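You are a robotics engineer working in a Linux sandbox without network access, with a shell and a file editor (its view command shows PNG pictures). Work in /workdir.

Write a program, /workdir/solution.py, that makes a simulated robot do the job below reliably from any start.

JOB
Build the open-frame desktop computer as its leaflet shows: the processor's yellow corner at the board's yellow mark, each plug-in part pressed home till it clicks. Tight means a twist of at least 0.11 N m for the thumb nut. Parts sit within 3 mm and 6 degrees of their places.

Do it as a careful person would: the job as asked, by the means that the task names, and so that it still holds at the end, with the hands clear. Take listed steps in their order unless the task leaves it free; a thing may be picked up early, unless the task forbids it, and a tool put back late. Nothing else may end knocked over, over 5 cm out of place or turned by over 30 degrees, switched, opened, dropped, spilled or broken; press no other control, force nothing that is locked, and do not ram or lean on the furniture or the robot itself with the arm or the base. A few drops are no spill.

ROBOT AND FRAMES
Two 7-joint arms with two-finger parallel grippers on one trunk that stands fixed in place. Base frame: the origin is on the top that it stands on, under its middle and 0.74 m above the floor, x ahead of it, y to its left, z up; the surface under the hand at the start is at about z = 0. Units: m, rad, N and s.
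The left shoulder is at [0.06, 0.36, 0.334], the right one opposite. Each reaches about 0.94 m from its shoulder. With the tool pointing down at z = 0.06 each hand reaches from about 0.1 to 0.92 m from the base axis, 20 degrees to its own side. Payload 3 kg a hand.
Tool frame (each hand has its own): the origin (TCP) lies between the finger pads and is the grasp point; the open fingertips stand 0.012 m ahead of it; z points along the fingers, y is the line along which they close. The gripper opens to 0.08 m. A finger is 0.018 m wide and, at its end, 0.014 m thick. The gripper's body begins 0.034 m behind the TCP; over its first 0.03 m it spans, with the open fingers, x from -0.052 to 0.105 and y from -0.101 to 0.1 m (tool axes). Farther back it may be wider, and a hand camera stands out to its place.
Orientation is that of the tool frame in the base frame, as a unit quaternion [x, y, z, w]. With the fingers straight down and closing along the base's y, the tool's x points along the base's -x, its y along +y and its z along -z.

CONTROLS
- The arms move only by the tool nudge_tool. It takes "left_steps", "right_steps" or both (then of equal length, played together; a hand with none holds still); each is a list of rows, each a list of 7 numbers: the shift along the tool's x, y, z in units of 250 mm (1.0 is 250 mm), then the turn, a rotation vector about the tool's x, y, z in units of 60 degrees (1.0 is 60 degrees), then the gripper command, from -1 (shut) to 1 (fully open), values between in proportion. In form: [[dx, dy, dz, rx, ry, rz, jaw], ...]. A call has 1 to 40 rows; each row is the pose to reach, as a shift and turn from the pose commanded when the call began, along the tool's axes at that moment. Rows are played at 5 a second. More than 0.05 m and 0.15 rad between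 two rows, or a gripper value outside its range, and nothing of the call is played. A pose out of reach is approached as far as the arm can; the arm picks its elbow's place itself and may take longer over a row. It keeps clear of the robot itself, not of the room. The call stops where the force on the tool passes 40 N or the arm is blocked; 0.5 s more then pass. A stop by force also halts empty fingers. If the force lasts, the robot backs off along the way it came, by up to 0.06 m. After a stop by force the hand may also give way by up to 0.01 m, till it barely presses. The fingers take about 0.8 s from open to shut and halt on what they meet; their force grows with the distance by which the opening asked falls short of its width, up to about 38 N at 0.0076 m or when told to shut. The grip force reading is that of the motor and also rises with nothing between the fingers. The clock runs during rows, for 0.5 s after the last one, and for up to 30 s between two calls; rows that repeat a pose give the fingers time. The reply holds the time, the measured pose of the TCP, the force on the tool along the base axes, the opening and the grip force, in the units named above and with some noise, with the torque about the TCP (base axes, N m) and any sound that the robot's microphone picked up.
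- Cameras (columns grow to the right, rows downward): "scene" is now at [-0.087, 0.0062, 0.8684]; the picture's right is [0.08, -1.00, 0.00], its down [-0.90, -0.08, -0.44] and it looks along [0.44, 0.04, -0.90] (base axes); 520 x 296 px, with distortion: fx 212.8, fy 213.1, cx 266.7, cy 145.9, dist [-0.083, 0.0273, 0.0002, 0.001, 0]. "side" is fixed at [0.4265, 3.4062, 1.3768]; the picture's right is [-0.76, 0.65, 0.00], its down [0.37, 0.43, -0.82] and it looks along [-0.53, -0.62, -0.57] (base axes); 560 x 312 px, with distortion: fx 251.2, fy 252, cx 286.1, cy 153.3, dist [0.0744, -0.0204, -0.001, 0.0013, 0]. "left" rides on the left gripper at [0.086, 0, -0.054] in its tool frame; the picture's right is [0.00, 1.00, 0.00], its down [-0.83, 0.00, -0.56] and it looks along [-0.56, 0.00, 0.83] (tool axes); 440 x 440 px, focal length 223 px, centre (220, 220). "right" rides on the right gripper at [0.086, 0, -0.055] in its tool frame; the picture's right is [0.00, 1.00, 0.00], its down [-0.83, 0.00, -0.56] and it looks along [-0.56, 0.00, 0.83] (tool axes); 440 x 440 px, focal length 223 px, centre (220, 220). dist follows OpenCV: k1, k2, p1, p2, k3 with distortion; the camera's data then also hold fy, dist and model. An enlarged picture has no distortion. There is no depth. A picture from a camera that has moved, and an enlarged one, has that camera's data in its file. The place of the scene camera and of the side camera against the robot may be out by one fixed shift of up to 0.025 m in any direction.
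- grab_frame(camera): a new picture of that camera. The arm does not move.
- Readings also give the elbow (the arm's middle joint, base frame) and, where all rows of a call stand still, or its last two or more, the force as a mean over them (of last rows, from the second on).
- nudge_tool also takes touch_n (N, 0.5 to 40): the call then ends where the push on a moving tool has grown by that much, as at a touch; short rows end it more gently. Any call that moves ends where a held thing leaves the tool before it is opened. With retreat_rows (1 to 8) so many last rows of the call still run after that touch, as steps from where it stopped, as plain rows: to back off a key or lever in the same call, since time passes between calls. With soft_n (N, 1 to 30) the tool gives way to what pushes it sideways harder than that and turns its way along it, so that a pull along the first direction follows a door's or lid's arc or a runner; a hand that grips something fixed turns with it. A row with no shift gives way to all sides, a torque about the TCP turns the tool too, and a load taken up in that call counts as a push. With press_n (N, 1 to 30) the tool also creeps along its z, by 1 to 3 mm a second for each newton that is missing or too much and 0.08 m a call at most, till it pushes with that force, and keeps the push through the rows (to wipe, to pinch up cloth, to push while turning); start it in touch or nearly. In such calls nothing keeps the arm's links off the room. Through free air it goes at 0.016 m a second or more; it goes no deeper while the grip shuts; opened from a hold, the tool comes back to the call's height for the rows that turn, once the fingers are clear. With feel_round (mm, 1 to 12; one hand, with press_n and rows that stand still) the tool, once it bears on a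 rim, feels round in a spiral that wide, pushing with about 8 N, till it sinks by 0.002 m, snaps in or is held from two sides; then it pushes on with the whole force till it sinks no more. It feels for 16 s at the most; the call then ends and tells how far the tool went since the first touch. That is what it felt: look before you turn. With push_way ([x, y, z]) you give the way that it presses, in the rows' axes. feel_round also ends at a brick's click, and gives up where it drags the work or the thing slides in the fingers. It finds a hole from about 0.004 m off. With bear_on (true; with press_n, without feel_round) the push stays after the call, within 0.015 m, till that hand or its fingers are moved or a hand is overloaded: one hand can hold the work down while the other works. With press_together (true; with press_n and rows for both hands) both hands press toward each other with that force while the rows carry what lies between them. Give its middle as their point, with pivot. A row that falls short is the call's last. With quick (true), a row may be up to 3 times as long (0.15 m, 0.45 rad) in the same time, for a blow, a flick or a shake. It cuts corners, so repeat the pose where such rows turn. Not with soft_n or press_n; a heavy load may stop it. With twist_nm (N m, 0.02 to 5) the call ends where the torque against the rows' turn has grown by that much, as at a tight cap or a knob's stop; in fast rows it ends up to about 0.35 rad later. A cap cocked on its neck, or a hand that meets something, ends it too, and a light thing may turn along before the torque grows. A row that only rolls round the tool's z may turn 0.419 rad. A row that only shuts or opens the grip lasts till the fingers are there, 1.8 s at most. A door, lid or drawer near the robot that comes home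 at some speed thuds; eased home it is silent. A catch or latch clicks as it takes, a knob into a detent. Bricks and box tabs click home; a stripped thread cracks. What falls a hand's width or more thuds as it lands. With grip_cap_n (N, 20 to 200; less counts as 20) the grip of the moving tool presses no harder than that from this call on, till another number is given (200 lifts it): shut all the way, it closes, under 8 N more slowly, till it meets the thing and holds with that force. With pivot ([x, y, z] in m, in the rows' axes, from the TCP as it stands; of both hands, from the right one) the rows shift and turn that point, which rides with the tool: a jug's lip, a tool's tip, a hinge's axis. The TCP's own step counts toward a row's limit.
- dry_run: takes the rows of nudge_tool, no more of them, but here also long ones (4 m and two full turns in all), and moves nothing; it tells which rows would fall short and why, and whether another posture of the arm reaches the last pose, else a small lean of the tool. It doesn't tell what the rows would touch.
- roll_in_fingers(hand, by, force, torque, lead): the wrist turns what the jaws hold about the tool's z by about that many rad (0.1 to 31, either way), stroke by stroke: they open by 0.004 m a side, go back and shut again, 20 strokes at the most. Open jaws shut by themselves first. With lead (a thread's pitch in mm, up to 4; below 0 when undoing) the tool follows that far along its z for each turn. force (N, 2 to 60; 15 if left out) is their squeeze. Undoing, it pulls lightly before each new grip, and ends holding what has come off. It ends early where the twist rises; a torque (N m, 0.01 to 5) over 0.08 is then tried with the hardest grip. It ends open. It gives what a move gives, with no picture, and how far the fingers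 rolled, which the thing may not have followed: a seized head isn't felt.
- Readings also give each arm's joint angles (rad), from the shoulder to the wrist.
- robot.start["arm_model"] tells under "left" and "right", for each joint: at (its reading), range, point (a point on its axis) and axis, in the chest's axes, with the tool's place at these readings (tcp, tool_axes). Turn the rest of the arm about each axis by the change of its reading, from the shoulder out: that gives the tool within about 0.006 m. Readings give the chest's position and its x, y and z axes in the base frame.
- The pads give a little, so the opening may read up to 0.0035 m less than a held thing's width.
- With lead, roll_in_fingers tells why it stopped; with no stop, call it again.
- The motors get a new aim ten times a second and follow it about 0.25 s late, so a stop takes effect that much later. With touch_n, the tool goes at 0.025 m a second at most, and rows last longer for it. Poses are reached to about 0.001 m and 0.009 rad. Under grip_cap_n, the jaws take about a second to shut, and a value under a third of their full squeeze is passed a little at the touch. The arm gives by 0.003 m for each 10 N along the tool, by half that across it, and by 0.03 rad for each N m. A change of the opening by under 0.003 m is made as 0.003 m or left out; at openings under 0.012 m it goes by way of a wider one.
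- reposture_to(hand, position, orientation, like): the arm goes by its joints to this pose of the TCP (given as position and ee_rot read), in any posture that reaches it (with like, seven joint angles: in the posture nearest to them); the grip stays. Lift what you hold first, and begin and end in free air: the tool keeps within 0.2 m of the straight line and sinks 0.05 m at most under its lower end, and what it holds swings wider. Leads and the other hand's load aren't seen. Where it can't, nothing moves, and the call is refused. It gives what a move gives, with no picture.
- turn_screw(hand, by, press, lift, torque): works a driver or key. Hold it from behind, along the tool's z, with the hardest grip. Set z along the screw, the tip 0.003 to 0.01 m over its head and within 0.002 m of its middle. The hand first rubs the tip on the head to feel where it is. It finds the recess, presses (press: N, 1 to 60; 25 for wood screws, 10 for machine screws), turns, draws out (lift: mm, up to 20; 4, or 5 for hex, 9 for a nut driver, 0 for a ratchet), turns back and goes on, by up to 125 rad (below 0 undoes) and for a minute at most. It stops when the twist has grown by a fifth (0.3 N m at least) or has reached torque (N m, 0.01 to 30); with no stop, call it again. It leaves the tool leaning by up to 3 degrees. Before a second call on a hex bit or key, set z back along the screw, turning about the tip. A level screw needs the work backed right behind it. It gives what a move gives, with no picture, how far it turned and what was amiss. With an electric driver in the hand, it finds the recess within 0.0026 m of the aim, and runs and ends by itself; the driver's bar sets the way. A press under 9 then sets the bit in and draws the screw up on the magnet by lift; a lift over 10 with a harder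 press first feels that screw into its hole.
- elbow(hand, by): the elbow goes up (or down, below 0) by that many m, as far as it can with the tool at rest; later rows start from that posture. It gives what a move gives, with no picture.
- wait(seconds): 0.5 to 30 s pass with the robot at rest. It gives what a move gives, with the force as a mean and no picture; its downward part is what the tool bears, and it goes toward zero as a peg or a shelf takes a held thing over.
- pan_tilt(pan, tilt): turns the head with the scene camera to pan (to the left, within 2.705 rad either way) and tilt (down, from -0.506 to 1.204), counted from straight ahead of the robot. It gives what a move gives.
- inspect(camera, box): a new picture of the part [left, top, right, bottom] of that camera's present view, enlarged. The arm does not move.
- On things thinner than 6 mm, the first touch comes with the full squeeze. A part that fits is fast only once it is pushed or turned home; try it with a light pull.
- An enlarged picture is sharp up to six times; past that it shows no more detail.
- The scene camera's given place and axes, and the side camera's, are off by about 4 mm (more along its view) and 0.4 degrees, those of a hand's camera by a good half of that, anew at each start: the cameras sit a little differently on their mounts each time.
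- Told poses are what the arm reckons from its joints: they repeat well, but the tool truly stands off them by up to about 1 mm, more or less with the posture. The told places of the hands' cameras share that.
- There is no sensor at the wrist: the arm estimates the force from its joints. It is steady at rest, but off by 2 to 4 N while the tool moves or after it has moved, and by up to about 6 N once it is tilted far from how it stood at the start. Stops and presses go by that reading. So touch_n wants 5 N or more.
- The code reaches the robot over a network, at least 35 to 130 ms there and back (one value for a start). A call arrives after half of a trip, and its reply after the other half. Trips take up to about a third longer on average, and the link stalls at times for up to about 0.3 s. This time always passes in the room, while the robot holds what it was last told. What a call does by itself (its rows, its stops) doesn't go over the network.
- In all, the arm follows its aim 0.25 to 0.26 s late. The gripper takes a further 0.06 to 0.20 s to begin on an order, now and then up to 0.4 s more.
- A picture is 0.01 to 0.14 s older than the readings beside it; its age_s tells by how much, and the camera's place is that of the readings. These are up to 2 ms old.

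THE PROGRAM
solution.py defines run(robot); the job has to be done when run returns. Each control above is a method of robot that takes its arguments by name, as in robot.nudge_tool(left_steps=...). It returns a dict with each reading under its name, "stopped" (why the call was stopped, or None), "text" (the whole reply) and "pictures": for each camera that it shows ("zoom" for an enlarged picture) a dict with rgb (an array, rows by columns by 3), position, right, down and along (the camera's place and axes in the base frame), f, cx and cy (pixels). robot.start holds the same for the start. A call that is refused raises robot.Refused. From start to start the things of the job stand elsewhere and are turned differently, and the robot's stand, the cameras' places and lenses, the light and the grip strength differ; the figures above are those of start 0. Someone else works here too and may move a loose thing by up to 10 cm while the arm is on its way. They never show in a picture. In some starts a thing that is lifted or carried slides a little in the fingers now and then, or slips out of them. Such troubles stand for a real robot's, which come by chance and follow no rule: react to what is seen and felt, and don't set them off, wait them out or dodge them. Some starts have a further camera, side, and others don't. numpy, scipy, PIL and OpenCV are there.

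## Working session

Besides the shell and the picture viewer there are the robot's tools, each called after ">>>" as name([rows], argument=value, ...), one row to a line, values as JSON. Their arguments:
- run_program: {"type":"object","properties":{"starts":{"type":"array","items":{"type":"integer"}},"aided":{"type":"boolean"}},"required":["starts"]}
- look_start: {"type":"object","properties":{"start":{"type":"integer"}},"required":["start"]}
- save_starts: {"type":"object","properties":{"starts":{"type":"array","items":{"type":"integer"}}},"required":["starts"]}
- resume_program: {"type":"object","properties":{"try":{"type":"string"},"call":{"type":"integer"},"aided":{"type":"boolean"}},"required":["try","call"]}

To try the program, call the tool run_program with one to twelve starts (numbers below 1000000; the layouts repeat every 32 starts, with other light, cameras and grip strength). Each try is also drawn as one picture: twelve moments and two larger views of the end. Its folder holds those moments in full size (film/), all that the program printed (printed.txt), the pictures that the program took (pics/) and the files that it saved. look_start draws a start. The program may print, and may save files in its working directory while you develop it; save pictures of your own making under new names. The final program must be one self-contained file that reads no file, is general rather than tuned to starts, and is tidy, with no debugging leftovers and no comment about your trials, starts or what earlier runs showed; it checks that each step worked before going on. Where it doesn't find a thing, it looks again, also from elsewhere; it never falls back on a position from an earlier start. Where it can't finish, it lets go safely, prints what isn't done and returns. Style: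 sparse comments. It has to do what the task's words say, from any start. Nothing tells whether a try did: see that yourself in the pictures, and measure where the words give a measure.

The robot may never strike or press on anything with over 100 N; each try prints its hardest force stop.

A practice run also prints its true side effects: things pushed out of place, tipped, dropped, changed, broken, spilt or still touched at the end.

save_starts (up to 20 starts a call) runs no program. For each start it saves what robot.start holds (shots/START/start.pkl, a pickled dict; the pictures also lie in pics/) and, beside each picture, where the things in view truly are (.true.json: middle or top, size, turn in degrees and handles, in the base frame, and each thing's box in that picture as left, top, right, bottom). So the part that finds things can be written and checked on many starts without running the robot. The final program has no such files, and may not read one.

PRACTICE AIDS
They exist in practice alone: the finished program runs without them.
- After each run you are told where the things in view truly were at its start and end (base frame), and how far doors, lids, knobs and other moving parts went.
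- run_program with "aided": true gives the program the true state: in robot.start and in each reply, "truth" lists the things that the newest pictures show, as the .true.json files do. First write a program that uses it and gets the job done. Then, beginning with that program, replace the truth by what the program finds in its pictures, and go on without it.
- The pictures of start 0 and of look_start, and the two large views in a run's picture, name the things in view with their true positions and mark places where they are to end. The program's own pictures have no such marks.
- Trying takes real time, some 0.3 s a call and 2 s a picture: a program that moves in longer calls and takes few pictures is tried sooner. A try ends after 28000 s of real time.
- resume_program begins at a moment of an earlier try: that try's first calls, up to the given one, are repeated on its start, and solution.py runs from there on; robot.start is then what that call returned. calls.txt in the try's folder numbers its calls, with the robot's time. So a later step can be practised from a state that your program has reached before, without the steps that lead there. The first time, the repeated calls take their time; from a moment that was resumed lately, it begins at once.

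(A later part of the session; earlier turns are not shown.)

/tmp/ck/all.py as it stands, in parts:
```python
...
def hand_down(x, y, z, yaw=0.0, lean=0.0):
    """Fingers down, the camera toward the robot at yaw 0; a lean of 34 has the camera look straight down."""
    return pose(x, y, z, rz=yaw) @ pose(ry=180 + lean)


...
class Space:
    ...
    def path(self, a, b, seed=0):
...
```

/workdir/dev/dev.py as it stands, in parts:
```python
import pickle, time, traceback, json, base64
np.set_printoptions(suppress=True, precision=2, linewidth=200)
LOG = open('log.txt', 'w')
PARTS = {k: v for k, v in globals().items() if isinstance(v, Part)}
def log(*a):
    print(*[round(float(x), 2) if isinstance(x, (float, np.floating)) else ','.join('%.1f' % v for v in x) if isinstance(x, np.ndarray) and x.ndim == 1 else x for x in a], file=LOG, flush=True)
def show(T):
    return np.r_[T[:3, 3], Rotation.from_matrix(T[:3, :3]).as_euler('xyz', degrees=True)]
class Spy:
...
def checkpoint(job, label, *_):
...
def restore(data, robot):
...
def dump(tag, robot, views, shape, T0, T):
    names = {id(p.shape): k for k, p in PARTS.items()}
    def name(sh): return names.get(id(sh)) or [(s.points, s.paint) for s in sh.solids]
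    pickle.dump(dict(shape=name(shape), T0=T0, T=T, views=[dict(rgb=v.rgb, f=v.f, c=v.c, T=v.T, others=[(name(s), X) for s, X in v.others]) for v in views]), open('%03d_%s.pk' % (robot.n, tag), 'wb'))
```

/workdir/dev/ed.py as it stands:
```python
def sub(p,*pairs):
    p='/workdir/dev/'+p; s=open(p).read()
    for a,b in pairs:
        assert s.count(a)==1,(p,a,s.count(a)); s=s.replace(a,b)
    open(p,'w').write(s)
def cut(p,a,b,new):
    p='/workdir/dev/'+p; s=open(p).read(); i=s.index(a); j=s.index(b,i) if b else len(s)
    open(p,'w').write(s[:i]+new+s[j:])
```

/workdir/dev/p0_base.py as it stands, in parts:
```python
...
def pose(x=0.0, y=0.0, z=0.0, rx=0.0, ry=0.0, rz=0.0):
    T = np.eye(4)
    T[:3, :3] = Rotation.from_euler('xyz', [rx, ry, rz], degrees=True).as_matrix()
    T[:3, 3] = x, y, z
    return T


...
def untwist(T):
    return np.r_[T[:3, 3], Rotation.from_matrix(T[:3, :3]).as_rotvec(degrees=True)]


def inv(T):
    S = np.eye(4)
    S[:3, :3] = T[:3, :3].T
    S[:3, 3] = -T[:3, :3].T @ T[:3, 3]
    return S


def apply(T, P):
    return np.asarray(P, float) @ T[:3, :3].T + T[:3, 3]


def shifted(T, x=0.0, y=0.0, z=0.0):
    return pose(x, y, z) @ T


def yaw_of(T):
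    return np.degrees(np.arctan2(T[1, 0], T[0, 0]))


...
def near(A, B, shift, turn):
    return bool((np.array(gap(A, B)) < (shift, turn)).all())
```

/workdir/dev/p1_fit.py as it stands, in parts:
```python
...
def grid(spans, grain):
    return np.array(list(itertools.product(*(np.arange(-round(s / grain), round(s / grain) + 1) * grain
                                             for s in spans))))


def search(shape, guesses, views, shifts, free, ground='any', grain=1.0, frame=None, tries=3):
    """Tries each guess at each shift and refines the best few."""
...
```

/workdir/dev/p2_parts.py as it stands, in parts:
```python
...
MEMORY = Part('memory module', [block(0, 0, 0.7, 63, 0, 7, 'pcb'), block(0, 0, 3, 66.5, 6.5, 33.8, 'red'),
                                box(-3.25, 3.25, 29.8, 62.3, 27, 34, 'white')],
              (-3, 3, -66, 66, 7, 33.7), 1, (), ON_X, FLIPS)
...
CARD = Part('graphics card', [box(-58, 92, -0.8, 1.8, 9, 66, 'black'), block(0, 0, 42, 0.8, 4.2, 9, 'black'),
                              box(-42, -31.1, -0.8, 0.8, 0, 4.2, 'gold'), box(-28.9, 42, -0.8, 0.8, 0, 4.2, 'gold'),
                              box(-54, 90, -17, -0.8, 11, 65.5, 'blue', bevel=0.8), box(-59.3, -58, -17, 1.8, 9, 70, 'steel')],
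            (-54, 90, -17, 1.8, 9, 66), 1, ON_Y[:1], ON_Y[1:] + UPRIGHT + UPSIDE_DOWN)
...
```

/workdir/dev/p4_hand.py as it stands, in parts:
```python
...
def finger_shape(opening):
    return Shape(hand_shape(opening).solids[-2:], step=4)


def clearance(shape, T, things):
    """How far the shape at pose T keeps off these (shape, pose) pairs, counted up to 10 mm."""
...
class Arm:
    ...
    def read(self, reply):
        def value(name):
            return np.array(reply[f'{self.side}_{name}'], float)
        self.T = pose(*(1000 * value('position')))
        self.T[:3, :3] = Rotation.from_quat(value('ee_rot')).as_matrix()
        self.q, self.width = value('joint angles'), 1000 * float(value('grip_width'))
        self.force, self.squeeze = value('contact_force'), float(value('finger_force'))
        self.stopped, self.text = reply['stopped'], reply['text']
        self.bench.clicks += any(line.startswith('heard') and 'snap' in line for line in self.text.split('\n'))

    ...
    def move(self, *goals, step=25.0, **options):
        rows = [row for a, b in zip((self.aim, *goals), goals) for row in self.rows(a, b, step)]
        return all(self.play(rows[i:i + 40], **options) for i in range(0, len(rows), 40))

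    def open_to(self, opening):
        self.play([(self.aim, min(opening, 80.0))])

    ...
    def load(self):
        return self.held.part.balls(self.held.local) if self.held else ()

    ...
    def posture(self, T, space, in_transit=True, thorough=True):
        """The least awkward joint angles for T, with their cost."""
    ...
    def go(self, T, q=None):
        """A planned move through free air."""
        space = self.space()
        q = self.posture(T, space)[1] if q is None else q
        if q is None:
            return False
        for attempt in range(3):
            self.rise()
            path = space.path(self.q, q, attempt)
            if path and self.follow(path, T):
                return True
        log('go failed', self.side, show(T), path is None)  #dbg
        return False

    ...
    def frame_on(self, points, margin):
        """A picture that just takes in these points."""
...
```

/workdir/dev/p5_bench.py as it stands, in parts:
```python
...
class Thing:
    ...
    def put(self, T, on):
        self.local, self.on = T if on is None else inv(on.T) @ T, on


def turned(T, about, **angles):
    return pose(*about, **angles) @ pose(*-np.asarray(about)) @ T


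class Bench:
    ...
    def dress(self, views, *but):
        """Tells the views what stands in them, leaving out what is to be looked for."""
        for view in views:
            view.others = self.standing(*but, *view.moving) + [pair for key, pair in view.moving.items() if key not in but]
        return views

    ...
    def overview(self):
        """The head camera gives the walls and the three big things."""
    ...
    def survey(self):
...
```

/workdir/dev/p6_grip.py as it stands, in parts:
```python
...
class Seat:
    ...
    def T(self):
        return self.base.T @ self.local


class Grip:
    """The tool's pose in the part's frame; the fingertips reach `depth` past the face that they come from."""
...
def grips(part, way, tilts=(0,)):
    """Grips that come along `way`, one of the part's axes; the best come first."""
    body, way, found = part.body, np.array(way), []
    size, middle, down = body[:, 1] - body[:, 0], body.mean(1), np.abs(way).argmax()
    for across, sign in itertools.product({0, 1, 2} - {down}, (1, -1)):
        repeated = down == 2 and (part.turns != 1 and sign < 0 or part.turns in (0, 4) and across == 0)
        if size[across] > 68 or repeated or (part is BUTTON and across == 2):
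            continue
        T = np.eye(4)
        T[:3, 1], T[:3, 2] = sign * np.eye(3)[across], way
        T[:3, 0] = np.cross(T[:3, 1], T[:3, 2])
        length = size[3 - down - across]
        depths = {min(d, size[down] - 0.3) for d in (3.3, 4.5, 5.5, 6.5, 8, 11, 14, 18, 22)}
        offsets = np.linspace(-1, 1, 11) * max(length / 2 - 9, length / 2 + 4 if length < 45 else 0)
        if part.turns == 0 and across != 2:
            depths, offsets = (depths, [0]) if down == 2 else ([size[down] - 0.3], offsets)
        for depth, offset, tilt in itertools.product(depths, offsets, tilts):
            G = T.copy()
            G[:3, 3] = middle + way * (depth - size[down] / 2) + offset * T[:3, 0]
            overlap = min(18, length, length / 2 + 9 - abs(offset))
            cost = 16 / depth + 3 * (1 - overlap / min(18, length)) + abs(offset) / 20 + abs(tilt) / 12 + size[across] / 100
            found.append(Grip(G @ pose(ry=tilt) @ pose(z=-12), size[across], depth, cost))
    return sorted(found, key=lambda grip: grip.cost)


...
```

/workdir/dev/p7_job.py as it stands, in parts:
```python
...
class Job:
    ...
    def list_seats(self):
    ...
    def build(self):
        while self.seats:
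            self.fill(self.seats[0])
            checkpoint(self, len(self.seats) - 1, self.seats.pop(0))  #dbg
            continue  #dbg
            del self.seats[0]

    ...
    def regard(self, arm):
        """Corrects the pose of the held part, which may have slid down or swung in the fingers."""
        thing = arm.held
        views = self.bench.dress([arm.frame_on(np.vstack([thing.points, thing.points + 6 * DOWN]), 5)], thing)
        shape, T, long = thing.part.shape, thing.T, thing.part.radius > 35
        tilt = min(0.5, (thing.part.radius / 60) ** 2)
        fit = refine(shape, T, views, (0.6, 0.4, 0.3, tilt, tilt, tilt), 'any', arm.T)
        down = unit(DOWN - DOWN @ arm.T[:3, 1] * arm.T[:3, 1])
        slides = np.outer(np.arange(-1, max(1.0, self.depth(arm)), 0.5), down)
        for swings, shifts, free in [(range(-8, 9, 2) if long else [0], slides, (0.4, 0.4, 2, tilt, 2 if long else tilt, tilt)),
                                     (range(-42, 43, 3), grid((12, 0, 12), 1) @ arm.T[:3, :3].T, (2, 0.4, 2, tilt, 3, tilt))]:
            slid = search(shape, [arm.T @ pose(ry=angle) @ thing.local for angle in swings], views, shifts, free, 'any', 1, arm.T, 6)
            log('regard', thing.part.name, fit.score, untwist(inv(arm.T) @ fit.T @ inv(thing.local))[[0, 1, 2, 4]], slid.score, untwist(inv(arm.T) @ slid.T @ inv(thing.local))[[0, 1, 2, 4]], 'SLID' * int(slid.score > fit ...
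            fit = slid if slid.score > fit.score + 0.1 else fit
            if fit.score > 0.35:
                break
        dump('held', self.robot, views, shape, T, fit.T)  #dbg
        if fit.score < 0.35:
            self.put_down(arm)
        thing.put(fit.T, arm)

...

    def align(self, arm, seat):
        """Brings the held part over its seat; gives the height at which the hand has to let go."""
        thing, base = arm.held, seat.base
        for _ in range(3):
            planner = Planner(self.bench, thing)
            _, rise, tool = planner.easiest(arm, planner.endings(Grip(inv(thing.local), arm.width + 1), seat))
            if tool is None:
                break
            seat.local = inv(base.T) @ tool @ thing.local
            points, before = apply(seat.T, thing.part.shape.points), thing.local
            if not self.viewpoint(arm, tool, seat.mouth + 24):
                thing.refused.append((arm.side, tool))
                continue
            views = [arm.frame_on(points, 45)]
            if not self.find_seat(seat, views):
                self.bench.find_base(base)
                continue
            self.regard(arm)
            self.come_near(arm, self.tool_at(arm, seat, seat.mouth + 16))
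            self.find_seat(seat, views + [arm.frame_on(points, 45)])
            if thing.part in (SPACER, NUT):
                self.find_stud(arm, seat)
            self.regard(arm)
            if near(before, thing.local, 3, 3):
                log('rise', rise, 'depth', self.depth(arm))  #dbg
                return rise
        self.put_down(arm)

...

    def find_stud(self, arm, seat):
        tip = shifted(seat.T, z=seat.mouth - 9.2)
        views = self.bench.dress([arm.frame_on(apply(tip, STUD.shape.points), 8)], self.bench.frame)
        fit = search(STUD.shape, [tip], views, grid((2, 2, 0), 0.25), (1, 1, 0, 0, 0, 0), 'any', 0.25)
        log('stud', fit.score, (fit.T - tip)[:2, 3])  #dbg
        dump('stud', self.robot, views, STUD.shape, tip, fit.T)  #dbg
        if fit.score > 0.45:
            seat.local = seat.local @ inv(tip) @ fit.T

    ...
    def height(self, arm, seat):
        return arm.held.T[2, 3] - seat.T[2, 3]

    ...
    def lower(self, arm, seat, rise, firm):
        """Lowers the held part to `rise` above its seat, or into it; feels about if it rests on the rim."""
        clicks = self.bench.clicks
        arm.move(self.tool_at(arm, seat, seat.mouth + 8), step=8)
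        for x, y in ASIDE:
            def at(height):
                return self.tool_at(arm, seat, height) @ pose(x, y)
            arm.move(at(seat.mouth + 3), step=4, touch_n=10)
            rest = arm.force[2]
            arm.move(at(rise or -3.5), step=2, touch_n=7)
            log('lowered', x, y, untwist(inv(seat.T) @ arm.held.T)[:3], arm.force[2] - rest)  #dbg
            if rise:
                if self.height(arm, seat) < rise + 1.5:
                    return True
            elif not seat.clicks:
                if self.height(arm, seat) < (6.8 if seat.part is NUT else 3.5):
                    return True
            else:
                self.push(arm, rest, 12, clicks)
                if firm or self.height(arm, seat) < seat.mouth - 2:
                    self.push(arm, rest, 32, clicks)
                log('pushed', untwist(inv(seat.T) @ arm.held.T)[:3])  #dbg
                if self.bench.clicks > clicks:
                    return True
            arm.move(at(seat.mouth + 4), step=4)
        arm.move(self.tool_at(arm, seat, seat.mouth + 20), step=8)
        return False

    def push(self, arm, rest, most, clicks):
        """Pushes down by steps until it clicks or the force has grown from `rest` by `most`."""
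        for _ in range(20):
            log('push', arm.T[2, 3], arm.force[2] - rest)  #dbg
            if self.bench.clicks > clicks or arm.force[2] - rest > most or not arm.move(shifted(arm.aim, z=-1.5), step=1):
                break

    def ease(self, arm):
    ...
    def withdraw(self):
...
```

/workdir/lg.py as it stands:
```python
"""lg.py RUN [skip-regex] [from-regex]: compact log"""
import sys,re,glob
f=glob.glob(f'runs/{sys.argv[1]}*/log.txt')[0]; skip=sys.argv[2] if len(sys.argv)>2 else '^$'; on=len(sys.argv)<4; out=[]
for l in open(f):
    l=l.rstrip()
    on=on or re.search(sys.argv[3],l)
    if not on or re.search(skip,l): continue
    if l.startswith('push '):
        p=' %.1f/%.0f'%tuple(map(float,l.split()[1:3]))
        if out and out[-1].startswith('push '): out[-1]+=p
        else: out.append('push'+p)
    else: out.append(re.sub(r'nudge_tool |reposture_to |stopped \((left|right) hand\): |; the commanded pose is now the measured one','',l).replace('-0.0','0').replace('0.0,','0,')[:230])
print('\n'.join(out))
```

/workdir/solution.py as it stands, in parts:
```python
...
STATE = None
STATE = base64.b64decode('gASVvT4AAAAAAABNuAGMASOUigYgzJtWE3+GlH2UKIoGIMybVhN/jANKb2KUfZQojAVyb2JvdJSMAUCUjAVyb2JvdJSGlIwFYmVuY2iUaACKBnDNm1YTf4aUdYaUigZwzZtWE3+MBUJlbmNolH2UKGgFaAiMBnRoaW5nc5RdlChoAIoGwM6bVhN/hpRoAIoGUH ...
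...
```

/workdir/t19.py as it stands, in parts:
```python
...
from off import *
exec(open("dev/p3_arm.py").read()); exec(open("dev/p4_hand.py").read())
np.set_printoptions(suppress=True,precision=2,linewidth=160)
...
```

View /workdir/v/a.png

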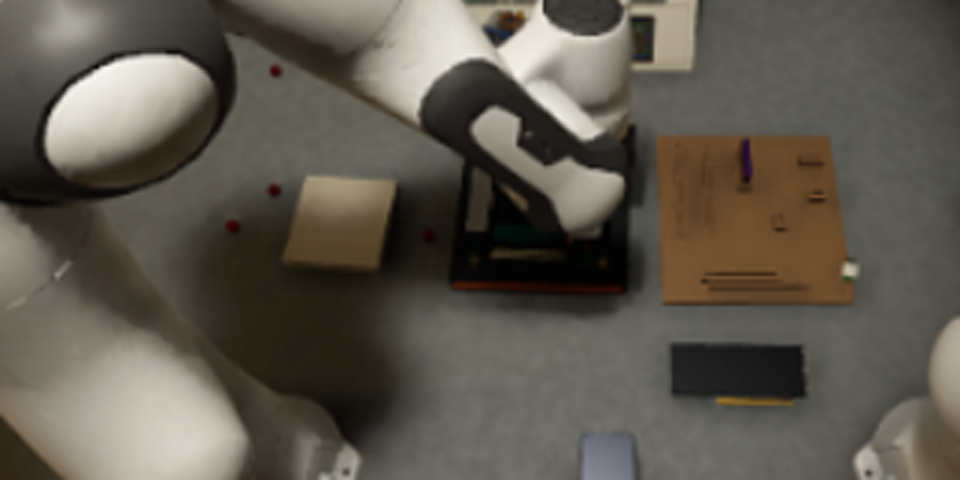

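```bash
cd /workdir; cat sh.py; cat > tr.py <<'E'
import sys,re,glob,numpy as np
from scipy.spatial.transform import Rotation as R
run,side,a,b=sys.argv[1],sys.argv[2],int(sys.argv[3]),int(sys.argv[4]); k=int(sys.argv[5]) if len(sys.argv)>5 else 1; r0=None
for blk in open(glob.glob(f'runs/{run}*/full.txt')[0]).read().split('\n#'):
    m=re.match(r'#?(\d+) (\w+)',blk)
    if m and a<=int(m[1])<=b and (int(m[1])-a)%k==0 and side+'_position' in blk:
        g=lambda n: np.array(eval(re.search(side+'_'+n+r': (.*)',blk)[1]))
        r=R.from_quat(g('ee_rot')); r0=r0 or r
        print(m[1],m[2][:5],*[','.join('%g'%x for x in v) for v in ((g('position')*1000).round(1),(r*r0.inv()).as_rotvec(degrees=True).round(1),g('contact_force'),g('moment'))],round(g('grip_width')*1000,1),'SNAP' if 'heard' in blk else '')
E
python3 tr.py 029 right 683 714; python3 sh.py 029_start0 682_held 680_base
```

```text
"""sh.py RUN pattern... : overlays of dumped fits -> v/a.png"""
import sys; sys.path.insert(0,'dev')
from off import *
ims=[]
for pat in sys.argv[2:]:
    for f in sorted(glob.glob(f'runs/{sys.argv[1]}/{pat}*.pk')):
        sh,T0,T,vs,n=case(f)
        for v in vs:
            im=overlay(v,[(sh,T)],1.0).copy(); cv2.putText(im,os.path.basename(f)[:-3],(2,14),0,.5,(255,255,0),1); ims.append(im)
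sheet(ims,'v/a.png',min(4,len(ims)),.9 if len(ims)>6 else 1)
683 nudge 285,98.3,107.3 0,0,0 1.4,-0.9,0.6 0.07,-0.08,0.15 19.2 
684 nudge 284.9,98.4,102.7 0,0,0 0.8,-0.7,0.2 0.1,-0.08,0.15 19.2 
685 nudge 285.5,99.1,97.6 -0.4,0.4,-0.2 0.5,1.3,0.7 -0.26,-0.17,0.12 19.2 
686 nudge 285.6,98.7,97.7 -0.2,0.4,-0.2 0.5,0.3,5.4 -0.35,-0.04,0.06 19.2 
687 nudge 285.7,98.9,97.5 -0.4,0.4,-0.2 0.4,-0.4,8.1 -0.51,-0.02,0.03 19.2 
688 nudge 285.7,99.3,97.1 -0.5,0.3,-0.2 0.2,1.1,10.6 -0.51,-0.03,0.06 19.2 
689 nudge 285.3,99.7,96.4 -0.4,0.1,-0.2 1.3,1.2,11.7 -0.5,-0.08,0.04 19.2 
690 nudge 285.8,100.2,95.9 -0.3,0.3,-0.2 -0.2,3.4,14.2 -0.52,0.02,0.02 19.2 
691 nudge 285.7,101.3,94.4 -0.2,0.2,0 -0.3,4.1,14.8 -0.5,-0.03,0.01 19.2 
692 nudge 285.8,101.5,93.9 -0.2,0.2,0 -0.3,5.5,14.8 -0.49,0,-0.05 19.2 
693 nudge 285.7,101.6,93.3 -0.1,0.1,0 0.1,4.2,16.7 -0.48,-0.1,0.01 19.2 
694 nudge 286,101.5,93.3 0,0.2,0 -2,2.6,20.5 -0.53,0,0.03 19.2 
695 nudge 285.8,101.6,93.2 0,0,0 -1.1,0.8,24.6 -0.5,-0.1,0.07 19.2 
696 nudge 285.9,101.6,93.1 0.2,-0,-0 -1.5,-0.3,27.2 -0.49,-0.07,0.07 19.2 
697 nudge 285.9,101.8,93.1 0.2,-0.1,-0 -2.5,-2,32.1 -0.46,-0.07,0.07 19.2 
698 nudge 286,101.9,93 0.3,-0,-0 -2.6,-0.3,33.6 -0.44,-0.07,0.09 19.2 
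699 nudge 285,98.2,102.9 0.2,0.4,-0.2 1.5,1.3,1.7 -0.18,0,0.04 19.2 
700 nudge 285.2,97.5,101.6 0.2,0.4,-0.2 1.1,1.1,1.7 -0.15,-0.09,0.09 19.2 
701 nudge 285.4,97.9,93.7 0.5,0.2,-0 0.9,2.3,1.4 -0.3,-0.07,0.1 19.2 
702 nudge 285,97.4,93.7 0.3,-0.2,-0 2.6,3.6,3.3 -0.18,-0.26,0.11 19.2 
703 nudge 285,97.6,93.7 0.2,-0.2,-0 2.4,0.5,8.8 -0.25,-0.21,0.12 19.2 
704 nudge 285.2,97.8,93.7 0.3,-0,-0 0.5,0.1,11.1 -0.25,-0.12,0.12 19.2 
705 nudge 285.1,98,93.6 0.3,-0.2,-0 -0.5,0,14.8 -0.19,-0.18,0.13 19.2 
706 nudge 285,98.1,93.6 0.4,-0.2,-0 0.7,-0.5,16.8 -0.24,-0.24,0.12 19.2 
707 nudge 285,98.4,93.5 0.3,-0.3,-0.2 -0.1,-2.8,21.9 -0.26,-0.28,0.19 19.2 
708 nudge 285.3,98.6,93.6 0.3,-0.2,-0.2 -1.8,-3.4,24 -0.27,-0.16,0.16 19.2 
709 nudge 285.2,98.9,93.6 0.3,-0.3,-0.2 -0.7,-3,28.2 -0.32,-0.24,0.14 19.2 
710 nudge 285.2,99.1,93.5 0.3,-0.3,-0.2 -1.2,-3.7,30.5 -0.35,-0.24,0.14 19.2 
711 nudge 285.2,99.8,93.4 0.3,-0.3,-0.2 -2.2,-5.5,35.3 -0.4,-0.24,0.11 19.2 
712 nudge 284.1,97.2,102.7 0,0.2,0 0,1.6,0.2 -0.23,-0.18,0.06 19.2 
713 nudge 284.4,99.9,101.6 0,0.2,0 0.7,2.2,0.6 -0.2,-0.1,0.03 19.2 
714 nudge 284.9,100.1,93.7 0.5,-0,-0.2 0.8,1.9,0.6 -0.17,0.01,0.16 19.2 
```

View /workdir/v/a.png

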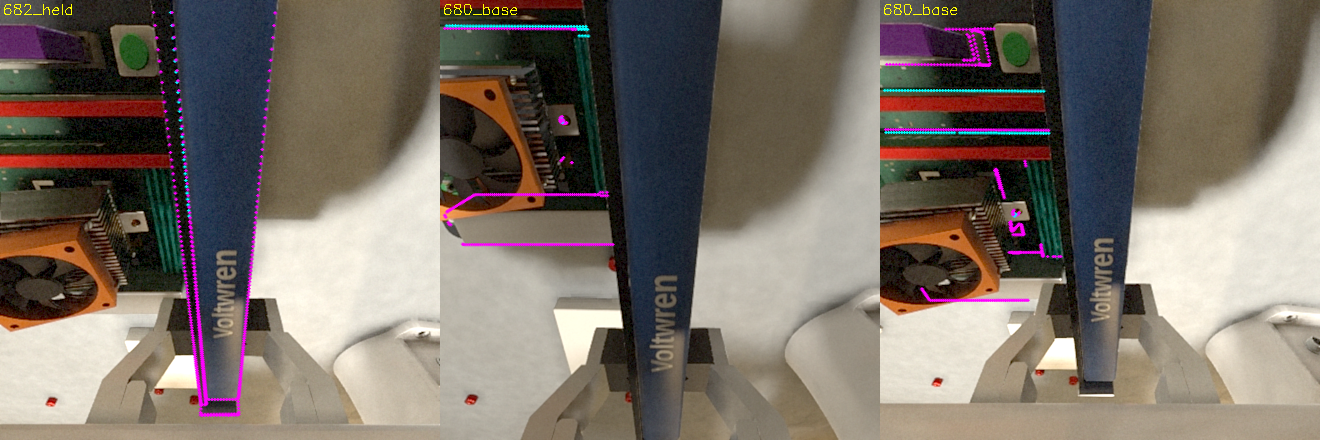

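```bash
cd /workdir; sed -i "s#f'runs/{sys.argv\[1\]}/{pat}\*.pk'#f'runs/{sys.argv[1]}*/{pat}*.pk'#" sh.py; cat > /tmp/e.py <<'E'
import sys; sys.path.insert(0,'/workdir/dev')
from ed import *
sub('p6_grip.py',("""            found.append(Grip(G @ pose(ry=tilt) @ pose(z=-12), size[across], depth, cost))
""","""            G = G @ pose(ry=tilt) @ pose(z=-12)
            if clearance(finger_shape(round(size[across]) + 2), G, [(part.shape, pose())]) > 0:
                found.append(Grip(G, size[across], depth, cost))
"""))
sub('p4_hand.py',("""        self.force, self.squeeze = value('contact_force'), float(value('finger_force'))
""","""        self.force, self.moment, self.squeeze = value('contact_force'), value('moment'), float(value('finger_force'))
"""))
sub('p7_job.py',("""    def align(self, arm, seat):""","""    def align(self, arm, seat, doubtful):"""),
("""            if near(before, thing.local, 3, 3):
""","""            if doubtful or thing.part in (MEMORY, CARD):
                self.side_look(arm, seat)
            if near(before, thing.local, 5, 3):
"""),
("""    def find_stud(self, arm, seat):""",'''    def side_look(self, arm, seat):
        """The other hand looks from the side how the held part stands over its seat."""
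        other, thing, base, space, options = arm.other, arm.held, seat.base, arm.other.space(), []
        target = apply(seat.T, (0, 0, seat.mouth + 15))
        for side, aside, (far, high) in itertools.product((90, -90), (0, -25, 25), ((290, 170), (250, 130), (360, 220))):
            heading = yaw_of(arm.T) + side + aside
            tool = hand_down(*apply(pose(*target, rz=heading), (far - 86, 0, high - 54)), heading + 180, -8)
            cost, q = other.posture(tool, space, True, False)
            options.append((cost + abs(aside) / 25, tool, q))
        cost, tool, q = min(options, key=lambda option: option[0])
        log('side look', cost, show(tool))  #dbg
        if q is None or not other.go(tool, q):
            return
        other.open_to(80)
        views = self.bench.dress([other.frame_on(np.vstack([thing.points, target - (0, 0, 30)]), 30)], base)
        fit = search(base.part.shape, [base.T], views, grid((4, 4, 0), 1), (2, 2, 1, 0, 0, 0.5), 'table', 1, pose(*target))
        dump('sideb', self.robot, views, base.part.shape, base.T, fit.T)  #dbg
        log('  base', fit.score, (fit.T @ seat.local - seat.T)[:3, 3])  #dbg
        if fit.score > 0.25:
            views[0].T = base.T @ inv(fit.T) @ views[0].T
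            guesses = [turned(thing.T, thing.middle, rz=0) @ inv(thing.local) @ pose(ry=angle) @ thing.local for angle in range(-6, 7, 2)]
            fit = search(thing.part.shape, guesses, self.bench.dress(views, thing), grid((5, 0, 5), 1) @ arm.T[:3, :3].T,
                         (2, 0.05, 2, 0.05, 2, 0.05), 'any', 1, arm.T)
            dump('side', self.robot, views, thing.part.shape, thing.T, fit.T)  #dbg
            log('  part', fit.score, untwist(inv(arm.T) @ fit.T @ inv(thing.local))[[0, 1, 2, 4]])  #dbg
            if fit.score > 0.4:
                thing.put(fit.T, arm)

    def find_stud(self, arm, seat):'''.replace("turned(thing.T, thing.middle, rz=0) @ inv(thing.local) @ pose(ry=angle) @ thing.local","arm.T @ pose(ry=angle) @ thing.local")),
("""        for attempt in range(3):
            rise = self.align(arm, seat)
            if self.lower(arm, seat, rise, attempt > 0):""","""        for attempt in range(4):
            rise = self.align(arm, seat, attempt > 0)
            if self.lower(arm, seat, rise, attempt > 1):"""),
("""            rest = arm.force[2]
            arm.move(at(rise or -3.5), step=2, touch_n=7)
""","""            rest, level, hard = arm.force[2], arm.moment, False
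            arm.move(at(rise or -3.5), step=2, touch_n=7)
"""),
("""                self.push(arm, rest, 12, clicks)
                if firm or self.height(arm, seat) < seat.mouth - 2:
                    self.push(arm, rest, 32, clicks)
""","""                self.push(arm, rest, 12, clicks, level)
                hard = firm or self.height(arm, seat) < seat.mouth - 2
                if hard:
                    self.push(arm, rest, 32, clicks)
"""),
("""            arm.move(at(seat.mouth + 4), step=4)
""","""            arm.move(at(seat.mouth + 4), step=4)
            if hard:
                break
"""),
('''    def push(self, arm, rest, most, clicks):
        """Pushes down by steps until it clicks or the force has grown from `rest` by `most`."""
        for _ in range(20):
            log('push', arm.T[2, 3], arm.force[2] - rest)  #dbg
            if self.bench.clicks > clicks or arm.force[2] - rest > most or not arm.move(shifted(arm.aim, z=-1.5), step=1):
                break
''','''    def push(self, arm, rest, most, clicks, level=None):
        """Pushes down by steps until it clicks, the force has grown from `rest` by `most` or the moment has left `level`."""
        for _ in range(20):
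            log('push', arm.T[2, 3], arm.force[2] - rest, 0 if level is None else (arm.moment - level) @ arm.T[:3, 1])  #dbg
            lopsided = level is not None and abs((arm.moment - level) @ arm.T[:3, 1]) > 0.42
            if self.bench.clicks > clicks or arm.force[2] - rest > most or lopsided or not arm.move(shifted(arm.aim, z=-1.5), step=1):
                break
'''))
sub('dev.py',("import pickle, time, traceback, json, base64\n","import pickle, time, traceback, json, base64, warnings\nwarnings.filterwarnings('ignore', 'Gimbal')\n"))
E
python3 /tmp/e.py
cat > dev/m1.py <<'E'
def run(robot):
    robot=Spy(robot)
    try:
        if STATE: job=restore(STATE,robot); [a.read(robot.start) for a in job.bench.arms]
        else: job=Job(robot)
        try:
            if not STATE:
                job.bench.overview(); job.bench.survey(); job.list_seats(); checkpoint(job,'survey')
            job.build()
        except (Trouble, robot.Refused) as e:
            log('STOPPED',e,traceback.format_exc()); print('Stopped:',e,len(job.seats))
        job.withdraw(); log('END',robot.n,robot.t)
    except Exception: log('EXC',traceback.format_exc()); print('EXC')
E
python3 - <<'E'
s=open('/workdir/lg.py').read()
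s=s.replace("p=' %.1f/%.0f'%tuple(map(float,l.split()[1:3]))","v=list(map(float,l.split()[1:])); p=' %.1f/%.0f'%tuple(v[:2])+('/%.2f'%v[2] if len(v)>2 and abs(v[2])>0.2 else '')")
open('/workdir/lg.py','w').write(s)
E
cat > /tmp/t.py <<'E'
import sys,time; sys.path.insert(0,'/workdir/dev')
exec(open('/workdir/dev/ck.py').read())
for p in PARTS.values():
    if p.body is not None:
        t=time.time(); g=grips(p,(0,0,-1.0),(0,-15,15)); print(p.name,len(g),round(time.time()-t,2),g[0].depth,g[0].width)
t=time.time(); g=grips(CARD,(0,-1.0,0),(0,-15,15,-30,30)); print(len(g),time.time()-t,sorted({round(x.T[0,3]) for x in g if abs(x.T[1,2])>.99}))
E
python3 /tmp/t.py; python3 mk.py dev m1.py
```

```text
main board 570 0.23 22 24.700000000000003
spacer 21 0.02 13.7 12.0
thumb nut 18 0.02 9.7 16.0
drive 231 0.07 12.5 20.0
processor 52 0.04 2.8000000000000003 33.0
boot stick 594 0.11 22 8.0
wireless card 1188 0.19 22 4.0
heat sink 594 0.28 22 56.0
fan 231 0.03 13.7 56.0
memory module 594 0.1 22 6.0
power module 594 0.11 22 9.0
power button 528 0.09 15.7 16.0
graphics card 594 0.12 22 18.8
254 0.2257676124572754 [56, 68, 81]
```

>>> run_program(starts=[1,2,3,6])

```text
start 1: the program ran to its end; ended at 1667 s after 1218 calls; force stops 0; side effects: pc nut is still touched; picture: runs/030_start1/film.png
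truly, at the start (base frame, m): open computer frame middle [0.353, -0.061, 0.019], turned -88.0 degrees; main board middle [0.33, 0.17, 0.036], turned -90.0 degrees; brass spacer middle [0.449, 0.104, 0.007], turned 180.0 degrees; brass spacer middle [0.591, 0.228, 0.007], turned 123.0 degrees; brass spacer middle [0.512, 0.227, 0.007], turned -122.0 degrees; processor middle [0.509, 0.148, 0.002], turned 168.0 degrees; memory module middle [0.365, -0.293, 0.026], turned -87.0 degrees; memory module middle [0.367, -0.331, 0.026], turned -87.0 degrees; graphics card middle [0.452, -0.553, 0.014], turned -33.0 degrees; wireless card middle [0.413, -0.463, 0.025], turned -87.0 degrees; boot stick middle [0.365, -0.466, 0.03], turned -87.0 degrees; power module middle [0.394, -0.374, 0.029], turned -87.0 degrees; power button module middle [0.23, -0.214, 0.008], turned 60.0 degrees; drive module middle [0.556, -0.32, 0.007], turned -73.0 degrees; heat sink middle [0.53, -0.076, 0.02], turned -86.0 degrees; cooling fan middle [0.528, -0.212, 0.007], turned -80.0 degrees
truly, at the end (base frame, m): open computer frame middle [0.353, -0.06, 0.019], turned -88.0 degrees; main board middle [0.353, -0.06, 0.042], turned -88.0 degrees; brass spacer middle [0.274, 0.013, 0.019], turned 173.0 degrees; brass spacer middle [0.433, -0.133, 0.019], turned 117.0 degrees; brass spacer middle [0.426, 0.019, 0.019], turned -127.0 degrees; processor middle [0.509, 0.148, 0.002], turned 168.0 degrees; thumb nut middle [0.426, 0.019, 0.034], turned 48.0 degrees; thumb nut middle [0.26, -0.36, 0.47], turned 22.0 degrees; thumb nut middle [0.274, 0.013, 0.034], turned 125.0 degrees; memory module middle [0.365, -0.293, 0.026], turned -87.0 degrees; memory module middle [0.367, -0.331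, 0.026], turned -87.0 degrees; graphics card middle [0.452, -0.553, 0.014], turned -33.0 degrees; wireless card middle [0.413, -0.463, 0.025], turned -87.0 degrees; boot stick middle [0.365, -0.466, 0.03], turned -87.0 degrees; power module middle [0.394, -0.374, 0.029], turned -87.0 degrees; power button module middle [0.23, -0.214, 0.008], turned 60.0 degrees
Stopped: no place to lay the thumb nut down 14

start 2: the program ran to its end; ended at 250 s after 161 calls; force stops 0; side effects: none; picture: runs/030_start2/film.png
truly, at the start (base frame, m): open computer frame middle [0.271, -0.052, 0.019], turned 86.0 degrees; main board middle [0.34, 0.173, 0.036], turned -92.0 degrees; brass spacer middle [0.41, 0.055, 0.007], turned -166.0 degrees; brass spacer middle [0.477, 0.009, 0.007], turned -150.0 degrees; processor middle [0.484, 0.128, 0.002], turned 162.0 degrees; thumb nut middle [0.412, -0.15, 0.005], turned 2.0 degrees; thumb nut middle [0.546, 0.249, 0.005], turned -82.0 degrees; memory module middle [0.41, -0.272, 0.026], turned -95.0 degrees; memory module middle [0.407, -0.31, 0.026], turned -95.0 degrees; graphics card middle [0.289, -0.475, 0.017], turned 29.0 degrees; wireless card middle [0.432, -0.448, 0.025], turned -95.0 degrees; boot stick middle [0.384, -0.444, 0.03], turned -95.0 degrees; power module middle [0.427, -0.357, 0.029], turned -95.0 degrees; power button module middle [0.138, -0.233, 0.008], turned 141.0 degrees; drive module middle [0.533, -0.275, 0.007], turned -107.0 degrees; heat sink middle [0.497, -0.149, 0.02], turned 111.0 degrees
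truly, at the end (base frame, m): open computer frame middle [0.271, -0.052, 0.019], turned 86.0 degrees; main board middle [0.34, 0.173, 0.036], turned -92.0 degrees; brass spacer middle [0.34, -0.134, 0.019], turned 150.0 degrees; brass spacer middle [0.16, 0.286, 0.007], turned -101.0 degrees; brass spacer middle [0.443, 0.078, 0.007], turned -157.0 degrees; processor middle [0.484, 0.128, 0.002], turned 162.0 degrees; thumb nut middle [0.127, 0.001, 0.005], turned 33.0 degrees; thumb nut middle [0.412, -0.15, 0.005], turned 2.0 degrees; thumb nut middle [0.546, 0.249, 0.005], turned -82.0 degrees; memory module middle [0.41, -0.272, 0.026], turned -95.0 degrees; memory module middle [0.407, -0.31, 0.026], turned -95.0 degrees; graphics card middle [0.289, -0.475, 0.017], turned 29.0 degrees; wireless card middle [0.432, -0.448, 0.025], turned -95.0 degrees; boot stick middle [0.384, -0.444, 0.03], turned -95.0 degrees; power module middle [0.427, -0.357, 0.029], turned -95.0 degrees; power button module middle [0.138, -0.233, 0.008], turned 141.0 degrees
Stopped: no grip on the spacer 19

start 3: the program ran to its end; ended at 87 s after 53 calls; force stops 0; side effects: none; picture: runs/030_start3/film.png
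truly, at the start (base frame, m): open computer frame middle [0.298, 0.05, 0.019], turned -87.0 degrees; main board middle [0.3, 0.276, 0.036], turned -91.0 degrees; brass spacer middle [0.445, 0.435, 0.007], turned 63.0 degrees; processor middle [0.438, 0.289, 0.002], turned -105.0 degrees; thumb nut middle [0.572, 0.31, 0.005], turned 175.0 degrees; thumb nut middle [0.543, 0.356, 0.005], turned 123.0 degrees; memory module middle [0.34, -0.183, 0.026], turned -88.0 degrees; memory module middle [0.342, -0.221, 0.026], turned -88.0 degrees; graphics card middle [0.028, -0.186, 0.01], turned 154.0 degrees; power module middle [0.369, -0.264, 0.029], turned -88.0 degrees; drive module middle [0.482, -0.18, 0.007], turned -110.0 degrees; heat sink middle [0.475, 0.041, 0.02], turned -88.0 degrees; cooling fan middle [0.481, -0.078, 0.007], turned -104.0 degrees; computer leaflet middle [0.633, 0.04, 0.133], turned -90.0 degrees; processor block middle [0.481, 0.12, 0.007], turned -90.0 degrees; card holder middle [0.309, -0.272, 0.01], turned -88.0 degrees
truly, at the end (base frame, m): open computer frame middle [0.298, 0.05, 0.019], turned -87.0 degrees; main board middle [0.3, 0.276, 0.036], turned -91.0 degrees; brass spacer middle [0.445, 0.435, 0.007], turned 63.0 degrees; processor middle [0.438, 0.289, 0.002], turned -105.0 degrees; thumb nut middle [0.572, 0.31, 0.005], turned 175.0 degrees; thumb nut middle [0.543, 0.356, 0.005], turned 123.0 degrees; memory module middle [0.34, -0.183, 0.026], turned -88.0 degrees; memory module middle [0.342, -0.221, 0.026], turned -88.0 degrees; graphics card middle [0.028, -0.186, 0.01], turned 154.0 degrees; wireless card middle [0.386, -0.354, 0.025], turned -88.0 degrees; boot stick middle [0.338, -0.356, 0.03], turned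 -88.0 degrees; power module middle [0.369, -0.264, 0.029], turned -88.0 degrees; power button module middle [0.12, 0.015, 0.008], turned -16.0 degrees; drive module middle [0.482, -0.18, 0.007], turned -110.0 degrees; heat sink middle [0.475, 0.041, 0.02], turned -88.0 degrees; cooling fan middle [0.481, -0.078, 0.007], turned -104.0 degrees
Stopped: no grip on the spacer 20

start 6: the program ran to its end; ended at 808 s after 613 calls; force stops 0; side effects: none; picture: runs/030_start6/film.png
truly, at the start (base frame, m): open computer frame middle [0.362, -0.045, 0.019], turned -89.0 degrees; main board middle [0.364, 0.181, 0.036], turned -92.0 degrees; brass spacer middle [0.544, 0.207, 0.007], turned 5.0 degrees; brass spacer middle [0.538, -0.006, 0.007], turned -55.0 degrees; brass spacer middle [0.479, 0.182, 0.007], turned 23.0 degrees; brass spacer middle [0.502, 0.381, 0.007], turned -28.0 degrees; processor middle [0.517, 0.105, 0.01], turned 31.0 degrees; thumb nut middle [0.519, 0.328, 0.005], turned 89.0 degrees; memory module middle [0.363, -0.215, 0.026], turned -83.0 degrees; memory module middle [0.368, -0.253, 0.026], turned -83.0 degrees; graphics card middle [0.192, -0.032, 0.01], turned 96.0 degrees; wireless card middle [0.423, -0.382, 0.025], turned -83.0 degrees; boot stick middle [0.375, -0.388, 0.03], turned -83.0 degrees; power module middle [0.398, -0.294, 0.029], turned -83.0 degrees; power button module middle [0.377, -0.163, 0.008], turned 88.0 degrees; drive module middle [0.452, -0.493, 0.007], turned -63.0 degrees
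truly, at the end (base frame, m): open computer frame middle [0.362, -0.045, 0.019], turned -89.0 degrees; main board middle [0.362, -0.045, 0.042], turned -89.0 degrees; brass spacer middle [0.288, -0.122, 0.019], turned 7.0 degrees; brass spacer middle [0.436, 0.033, 0.019], turned -55.0 degrees; brass spacer middle [0.284, 0.03, 0.019], turned 24.0 degrees; brass spacer middle [0.44, -0.119, 0.019], turned -37.0 degrees; processor middle [0.517, 0.105, 0.01], turned 31.0 degrees; thumb nut middle [0.519, 0.328, 0.005], turned 89.0 degrees; thumb nut middle [0.541, -0.46, 0.005], turned 20.0 degrees; thumb nut middle [0.284, 0.029, 0.034], turned 159.0 degrees; memory module middle [0.363, -0.215, 0.026], turned -83.0 degrees; memory module middle [0.368, -0.253, 0.026], turned -83.0 degrees; graphics card middle [0.192, -0.032, 0.01], turned 96.0 degrees; wireless card middle [0.423, -0.382, 0.025], turned -83.0 degrees; boot stick middle [0.375, -0.388, 0.03], turned -83.0 degrees; power module middle [0.398, -0.294, 0.029], turned -83.0 degrees
Stopped: no grip on the thumb nut 15
```

```bash
cd /workdir; for s in 3 2; do echo "=== $s"; python3 lg.py 030_start$s '^calib|^found (?!spacer)|^  File|^    |Traceback' | tail -60 | cut -c1-200; done
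```

```text
=== 3
overview [('frame', np.float64(1.14), array([276.45,  58.8 ,   0.  ,   0.  ,   0.01, -87.06])), ('main board', np.float64(0.73), array([284.55, 287.23,  23.  ,   0.  ,  -0.  , -95.21])), ('card holder
survey frame 0.5 298.5,49.7,0,0,0,-86.5 296.7,51.5,0,0,0,-87.1
survey main board 0.32 303.1,276.6,23.0,0,0,-94.6 304.8,279.9,23.0,0,0,-95.2
survey card holder 0.67 309.9,-272.9,0.1,0.1,0,-87.6 306.1,-267.9,0,0,0,-87.9
found spacer 1.16 443.6,435.9,0,0,0,0.0
found spacer 1.16 363.8,397.8,0,0,0,0.0
found spacer 1.16 169.3,396.2,0,0,0,0.0
found spacer 0.95 223.6,358.0,0,0,0,0.0
== checkpoint survey call 52 t 54.4 real 51
<run_path>.Trouble: no grip on the spacer

END 53 86.9
=== 2
found spacer 1.06 480,9.7,0,0,0,0
== checkpoint survey call 55 t 61.4 real 54
plan spacer 2.8 right grip 0,0,15.0,180,0,180.0 depth 11 open 28.0 480,9.7,15.0,180,0,180.0 None
locate spacer 0.02 0.35 489.3,18.8,1.5,0,0,0 moved 9.3,9.0,1.5,0,0,0
LOST spacer 480,9.7,0,0,0,0
plan spacer 2.76 right grip 0,0,15.0,180,0,180.0 depth 11 open 28.0 413.4,54.1,15.0,-180,0,-120.0 None
locate spacer 0.69 0.4 410.5,55.4,1.2,0.2,0,60.0 moved -2.9,1.4,1.1,0.1,0.2,0.0
locate spacer 0.74 0.35 410.5,55.7,-0.2,0.4,0,60.0 moved 0,0.3,-1.3,0.1,0.2,0.0
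room 3.43
width 10.9 for 12.0 N 45.3 -0.1,-0.3,0.4
regard spacer 0.78 0,-0.1,-0.1,0 0.78 0.1,-0.1,-0.2,0
base 0.71 -2.5,0.6,0.2 270.8,-52.3,0.3,85.8
regard spacer 0.77 0.1,0,-0.1,0 0.77 0.1,0,-0.1,0
base 0.59 -0.3,-0.1,0.9 270.5,-52.3,1.2,85.8
stud 0.73 -0.6,-0.1
regard spacer 0.78 0.1,0,-0.1,0 0.79 0.1,0,-0.1,0
rise 0.0 depth 11.5
#91 {'touch_n': 7} z 26.3 F 0.6,0.8,-0.5 Mz 03 w 10.9 stopped in row 17 (right hand): TOUCH (on line)
lowered 0 0 0.7,0.1,-1.3 -1.9
== checkpoint 19 call 95 t 118.9 real 83
plan spacer 5.38 right grip -3.1,0,17.6,180,15.0,180.0 depth 8 open 28.0 164.1,283.0,17.6,180,15.0,-50.0 None
#98 REFUSED it found no way there; nothing moved
#99 REFUSED it found no way there; nothing moved
#100 REFUSED it found no way there; nothing moved
go failed right 133.4,241.7,62.1,180,15.0,-50.0 False
plan spacer 5.5 left grip -3.1,0,17.6,180,15.0,180.0 depth 8 open 28.0 164.1,283.0,17.6,180,15.0,-50.0 None
#106 REFUSED it found no way there; nothing moved
#107 REFUSED it found no way there; nothing moved
#108 REFUSED it found no way there; nothing moved
go failed left 133.4,241.7,62.1,180,15.0,-50.0 False
plan spacer 6.27 right grip -3.1,0,19.1,180,15.0,180.0 depth 6.5 open 28.0 165.0,284.3,19.1,180,15.0,-20.0 None
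locate spacer 0.72 0.25 159.5,285.3,0.1,0.1,0,160.0 moved -2.6,0,0.1,-0.1,0,0.0
#117 REFUSED it found no way there; nothing moved
#118 {} z 89.3 F -0.5,1.5,-0.2 Mz 0.07 w 49.9 right hand out of reach, approached as far as the arm can: row 3 (row 3: the arm would meet the robot's body; short by 0.025 m and 0.0 rad)
plan spacer 7.43 left grip -3.1,0,19.1,180,15.0,180.0 depth 6.5 open 28.0 162.5,284.8,19.2,179.9,15.0,-10.0 None
locate spacer 0.77 0.1 158.9,286.6,-0.5,0.1,-0.1,170.0 moved -0.5,1.3,-0.6,0,0.1,0.0
#128 REFUSED it found no way there; nothing moved
#129 {} z 62.0 F 0.3,-0.2,0.2 Mz 0.11 w 49.9 left hand out of reach, approached as far as the arm can: row 2 (row 2: the arm would meet the robot's body; short by 0.003 m and 0.0 rad)
plan spacer 7.46 left grip -3.1,0,19.1,180,15.0,180.0 depth 6.5 open 28.0 161.7,285.1,18.6,179.9,15.0,-30.0 None
locate spacer 0.77 0.22 160.8,284.7,1.5,0.1,-0.1,150.0 moved 1.9,-1.9,1.9,0,0,0.0
#139 REFUSED it found no way there; nothing moved
#140 {} z 61.6 F 1.0,1.0,-0.8 Mz 0.13 w 49.9 left hand out of reach, approached as far as the arm can: row 1 (row 1: the arm would meet the robot's body; short by 0.012 m and 0.0 rad)
plan spacer 8.07 right grip -3.1,0,22.3,180,15.0,180.0 depth 3.3 open 28.0 163.2,282.8,23.7,179.9,15.1,-40.0 None
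#146 REFUSED it found no way there; nothing moved
#147 REFUSED it found no way there; nothing moved
#148 REFUSED it found no way there; nothing moved
go failed right 139.4,237.6,63.7,179.9,15.1,-40.0 False
plan spacer 8.17 right grip -3.1,0,22.3,180,15.0,180.0 depth 3.3 open 28.0 162.4,282.1,23.7,179.9,15.0,-60.0 None
#150 REFUSED it found no way there; nothing moved
#151 REFUSED it found no way there; nothing moved
#152 REFUSED it found no way there; nothing moved
go failed right 124.5,247.9,63.8,179.9,15.0,-60.0 False
plan spacer 8.21 left grip -3.1,0,22.3,180,15.0,180.0 depth 3.3 open 28.0 162.8,282.4,23.7,179.9,15.0,-50.0 None
#157 REFUSED it found no way there; nothing moved
#158 REFUSED it found no way there; nothing moved
#159 REFUSED it found no way there; nothing moved
go failed left 131.5,242.1,63.7,179.9,15.0,-50.0 False
<run_path>.Trouble: no grip on the spacer

END 161 250.1
```

```bash
cd /workdir; grep -h "^found\|^survey\|^calib" runs/030_start2/log.txt | cut -c1-100; ls runs/030_start2/pics | head -30; python3 - <<'E'
import json,glob
for s in (2,3):
    seen={}
    for f in glob.glob(f'/workdir/shots/{s}/pics/*.true.json'):
        for t in json.load(open(f)) if isinstance(json.load(open(f)),list) else json.load(open(f))['things']:
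            if 'spacer' in t['name'] or 'nut' in t['name']: seen[tuple(t.get('middle') or t.get('top'))]=t['name']
    print(s,seen)
E
python3 sh.py 030_start2 061_loc 062_loc 06?_loc 12?_loc 13?_loc
```

```text
calibration left -2.5,-1.9,1.2 0.86
calibration left -2.4,-1.9,1.1 0.91
calibration right -0.9,-1.5,-1.4 0.89
calibration right -0.9,-1.5,-1.4 0.88
survey frame 0.57 273.3,-52.9,0.1,-0.0,0.0,85.8 271.7,-52.1,-0.0,-0.0,-0.0,86.2
survey main board 0.61 342.4,172.8,23.0,0.0,-0.0,-92.0 345.9,175.4,23.0,-0.0,-0.0,-92.0
survey card holder 0.67 369.2,-356.2,-0.0,-0.0,0.0,-95.4 368.1,-351.9,-0.0,-0.0,0.0,-95.3
found graphics card 0.71 260.0,-453.8,17.0,90.0,0.0,29.2
found fan 0.95 640.0,-376.0,-0.0,0.0,0.0,19.7
found drive 1.06 535.9,-274.8,-0.0,0.0,0.0,72.8
found processor block 1.0 533.6,20.5,0.0,0.0,0.0,89.2
found processor 1.07 486.8,128.7,-0.0,0.0,0.0,161.6
found heat sink 0.99 498.6,-148.0,-0.0,0.0,0.0,110.8
found power button 0.74 148.3,-242.9,7.9,90.0,0.0,-133.9
found thumb nut 1.18 549.3,248.0,0.0,0.0,0.0,0.0
found thumb nut 1.17 129.6,0.1,0.0,0.0,0.0,-0.0
found thumb nut 1.16 384.8,299.3,0.0,0.0,0.0,0.0
found thumb nut 1.15 413.8,-149.5,0.0,0.0,0.0,-0.0
found spacer 1.16 162.1,285.3,0.0,0.0,0.0,0.0
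found spacer 1.14 413.4,54.1,0.0,0.0,0.0,0.0
found spacer 1.12 248.0,346.7,0.0,0.0,0.0,0.0
found spacer 1.06 480.0,9.7,0.0,0.0,0.0,-0.0
000_left.json
000_left.png
000_right.json
000_right.png
000_scene.json
000_scene.png
000_side.json
000_side.png
006_zoom.json
006_zoom.png
009_zoom.json
009_zoom.png
014_zoom.json
014_zoom.png
017_zoom.json
017_zoom.png
019_zoom.json
019_zoom.png
021_zoom.json
021_zoom.png
025_zoom.json
025_zoom.png
031_zoom.json
031_zoom.png
034_zoom.json
034_zoom.png
038_zoom.json
038_zoom.png
041_zoom.json
041_zoom.pngTraceback (most recent call last):
  File "<stdin>", line 6, in <module>
TypeError: 'NoneType' object is not iterable
```

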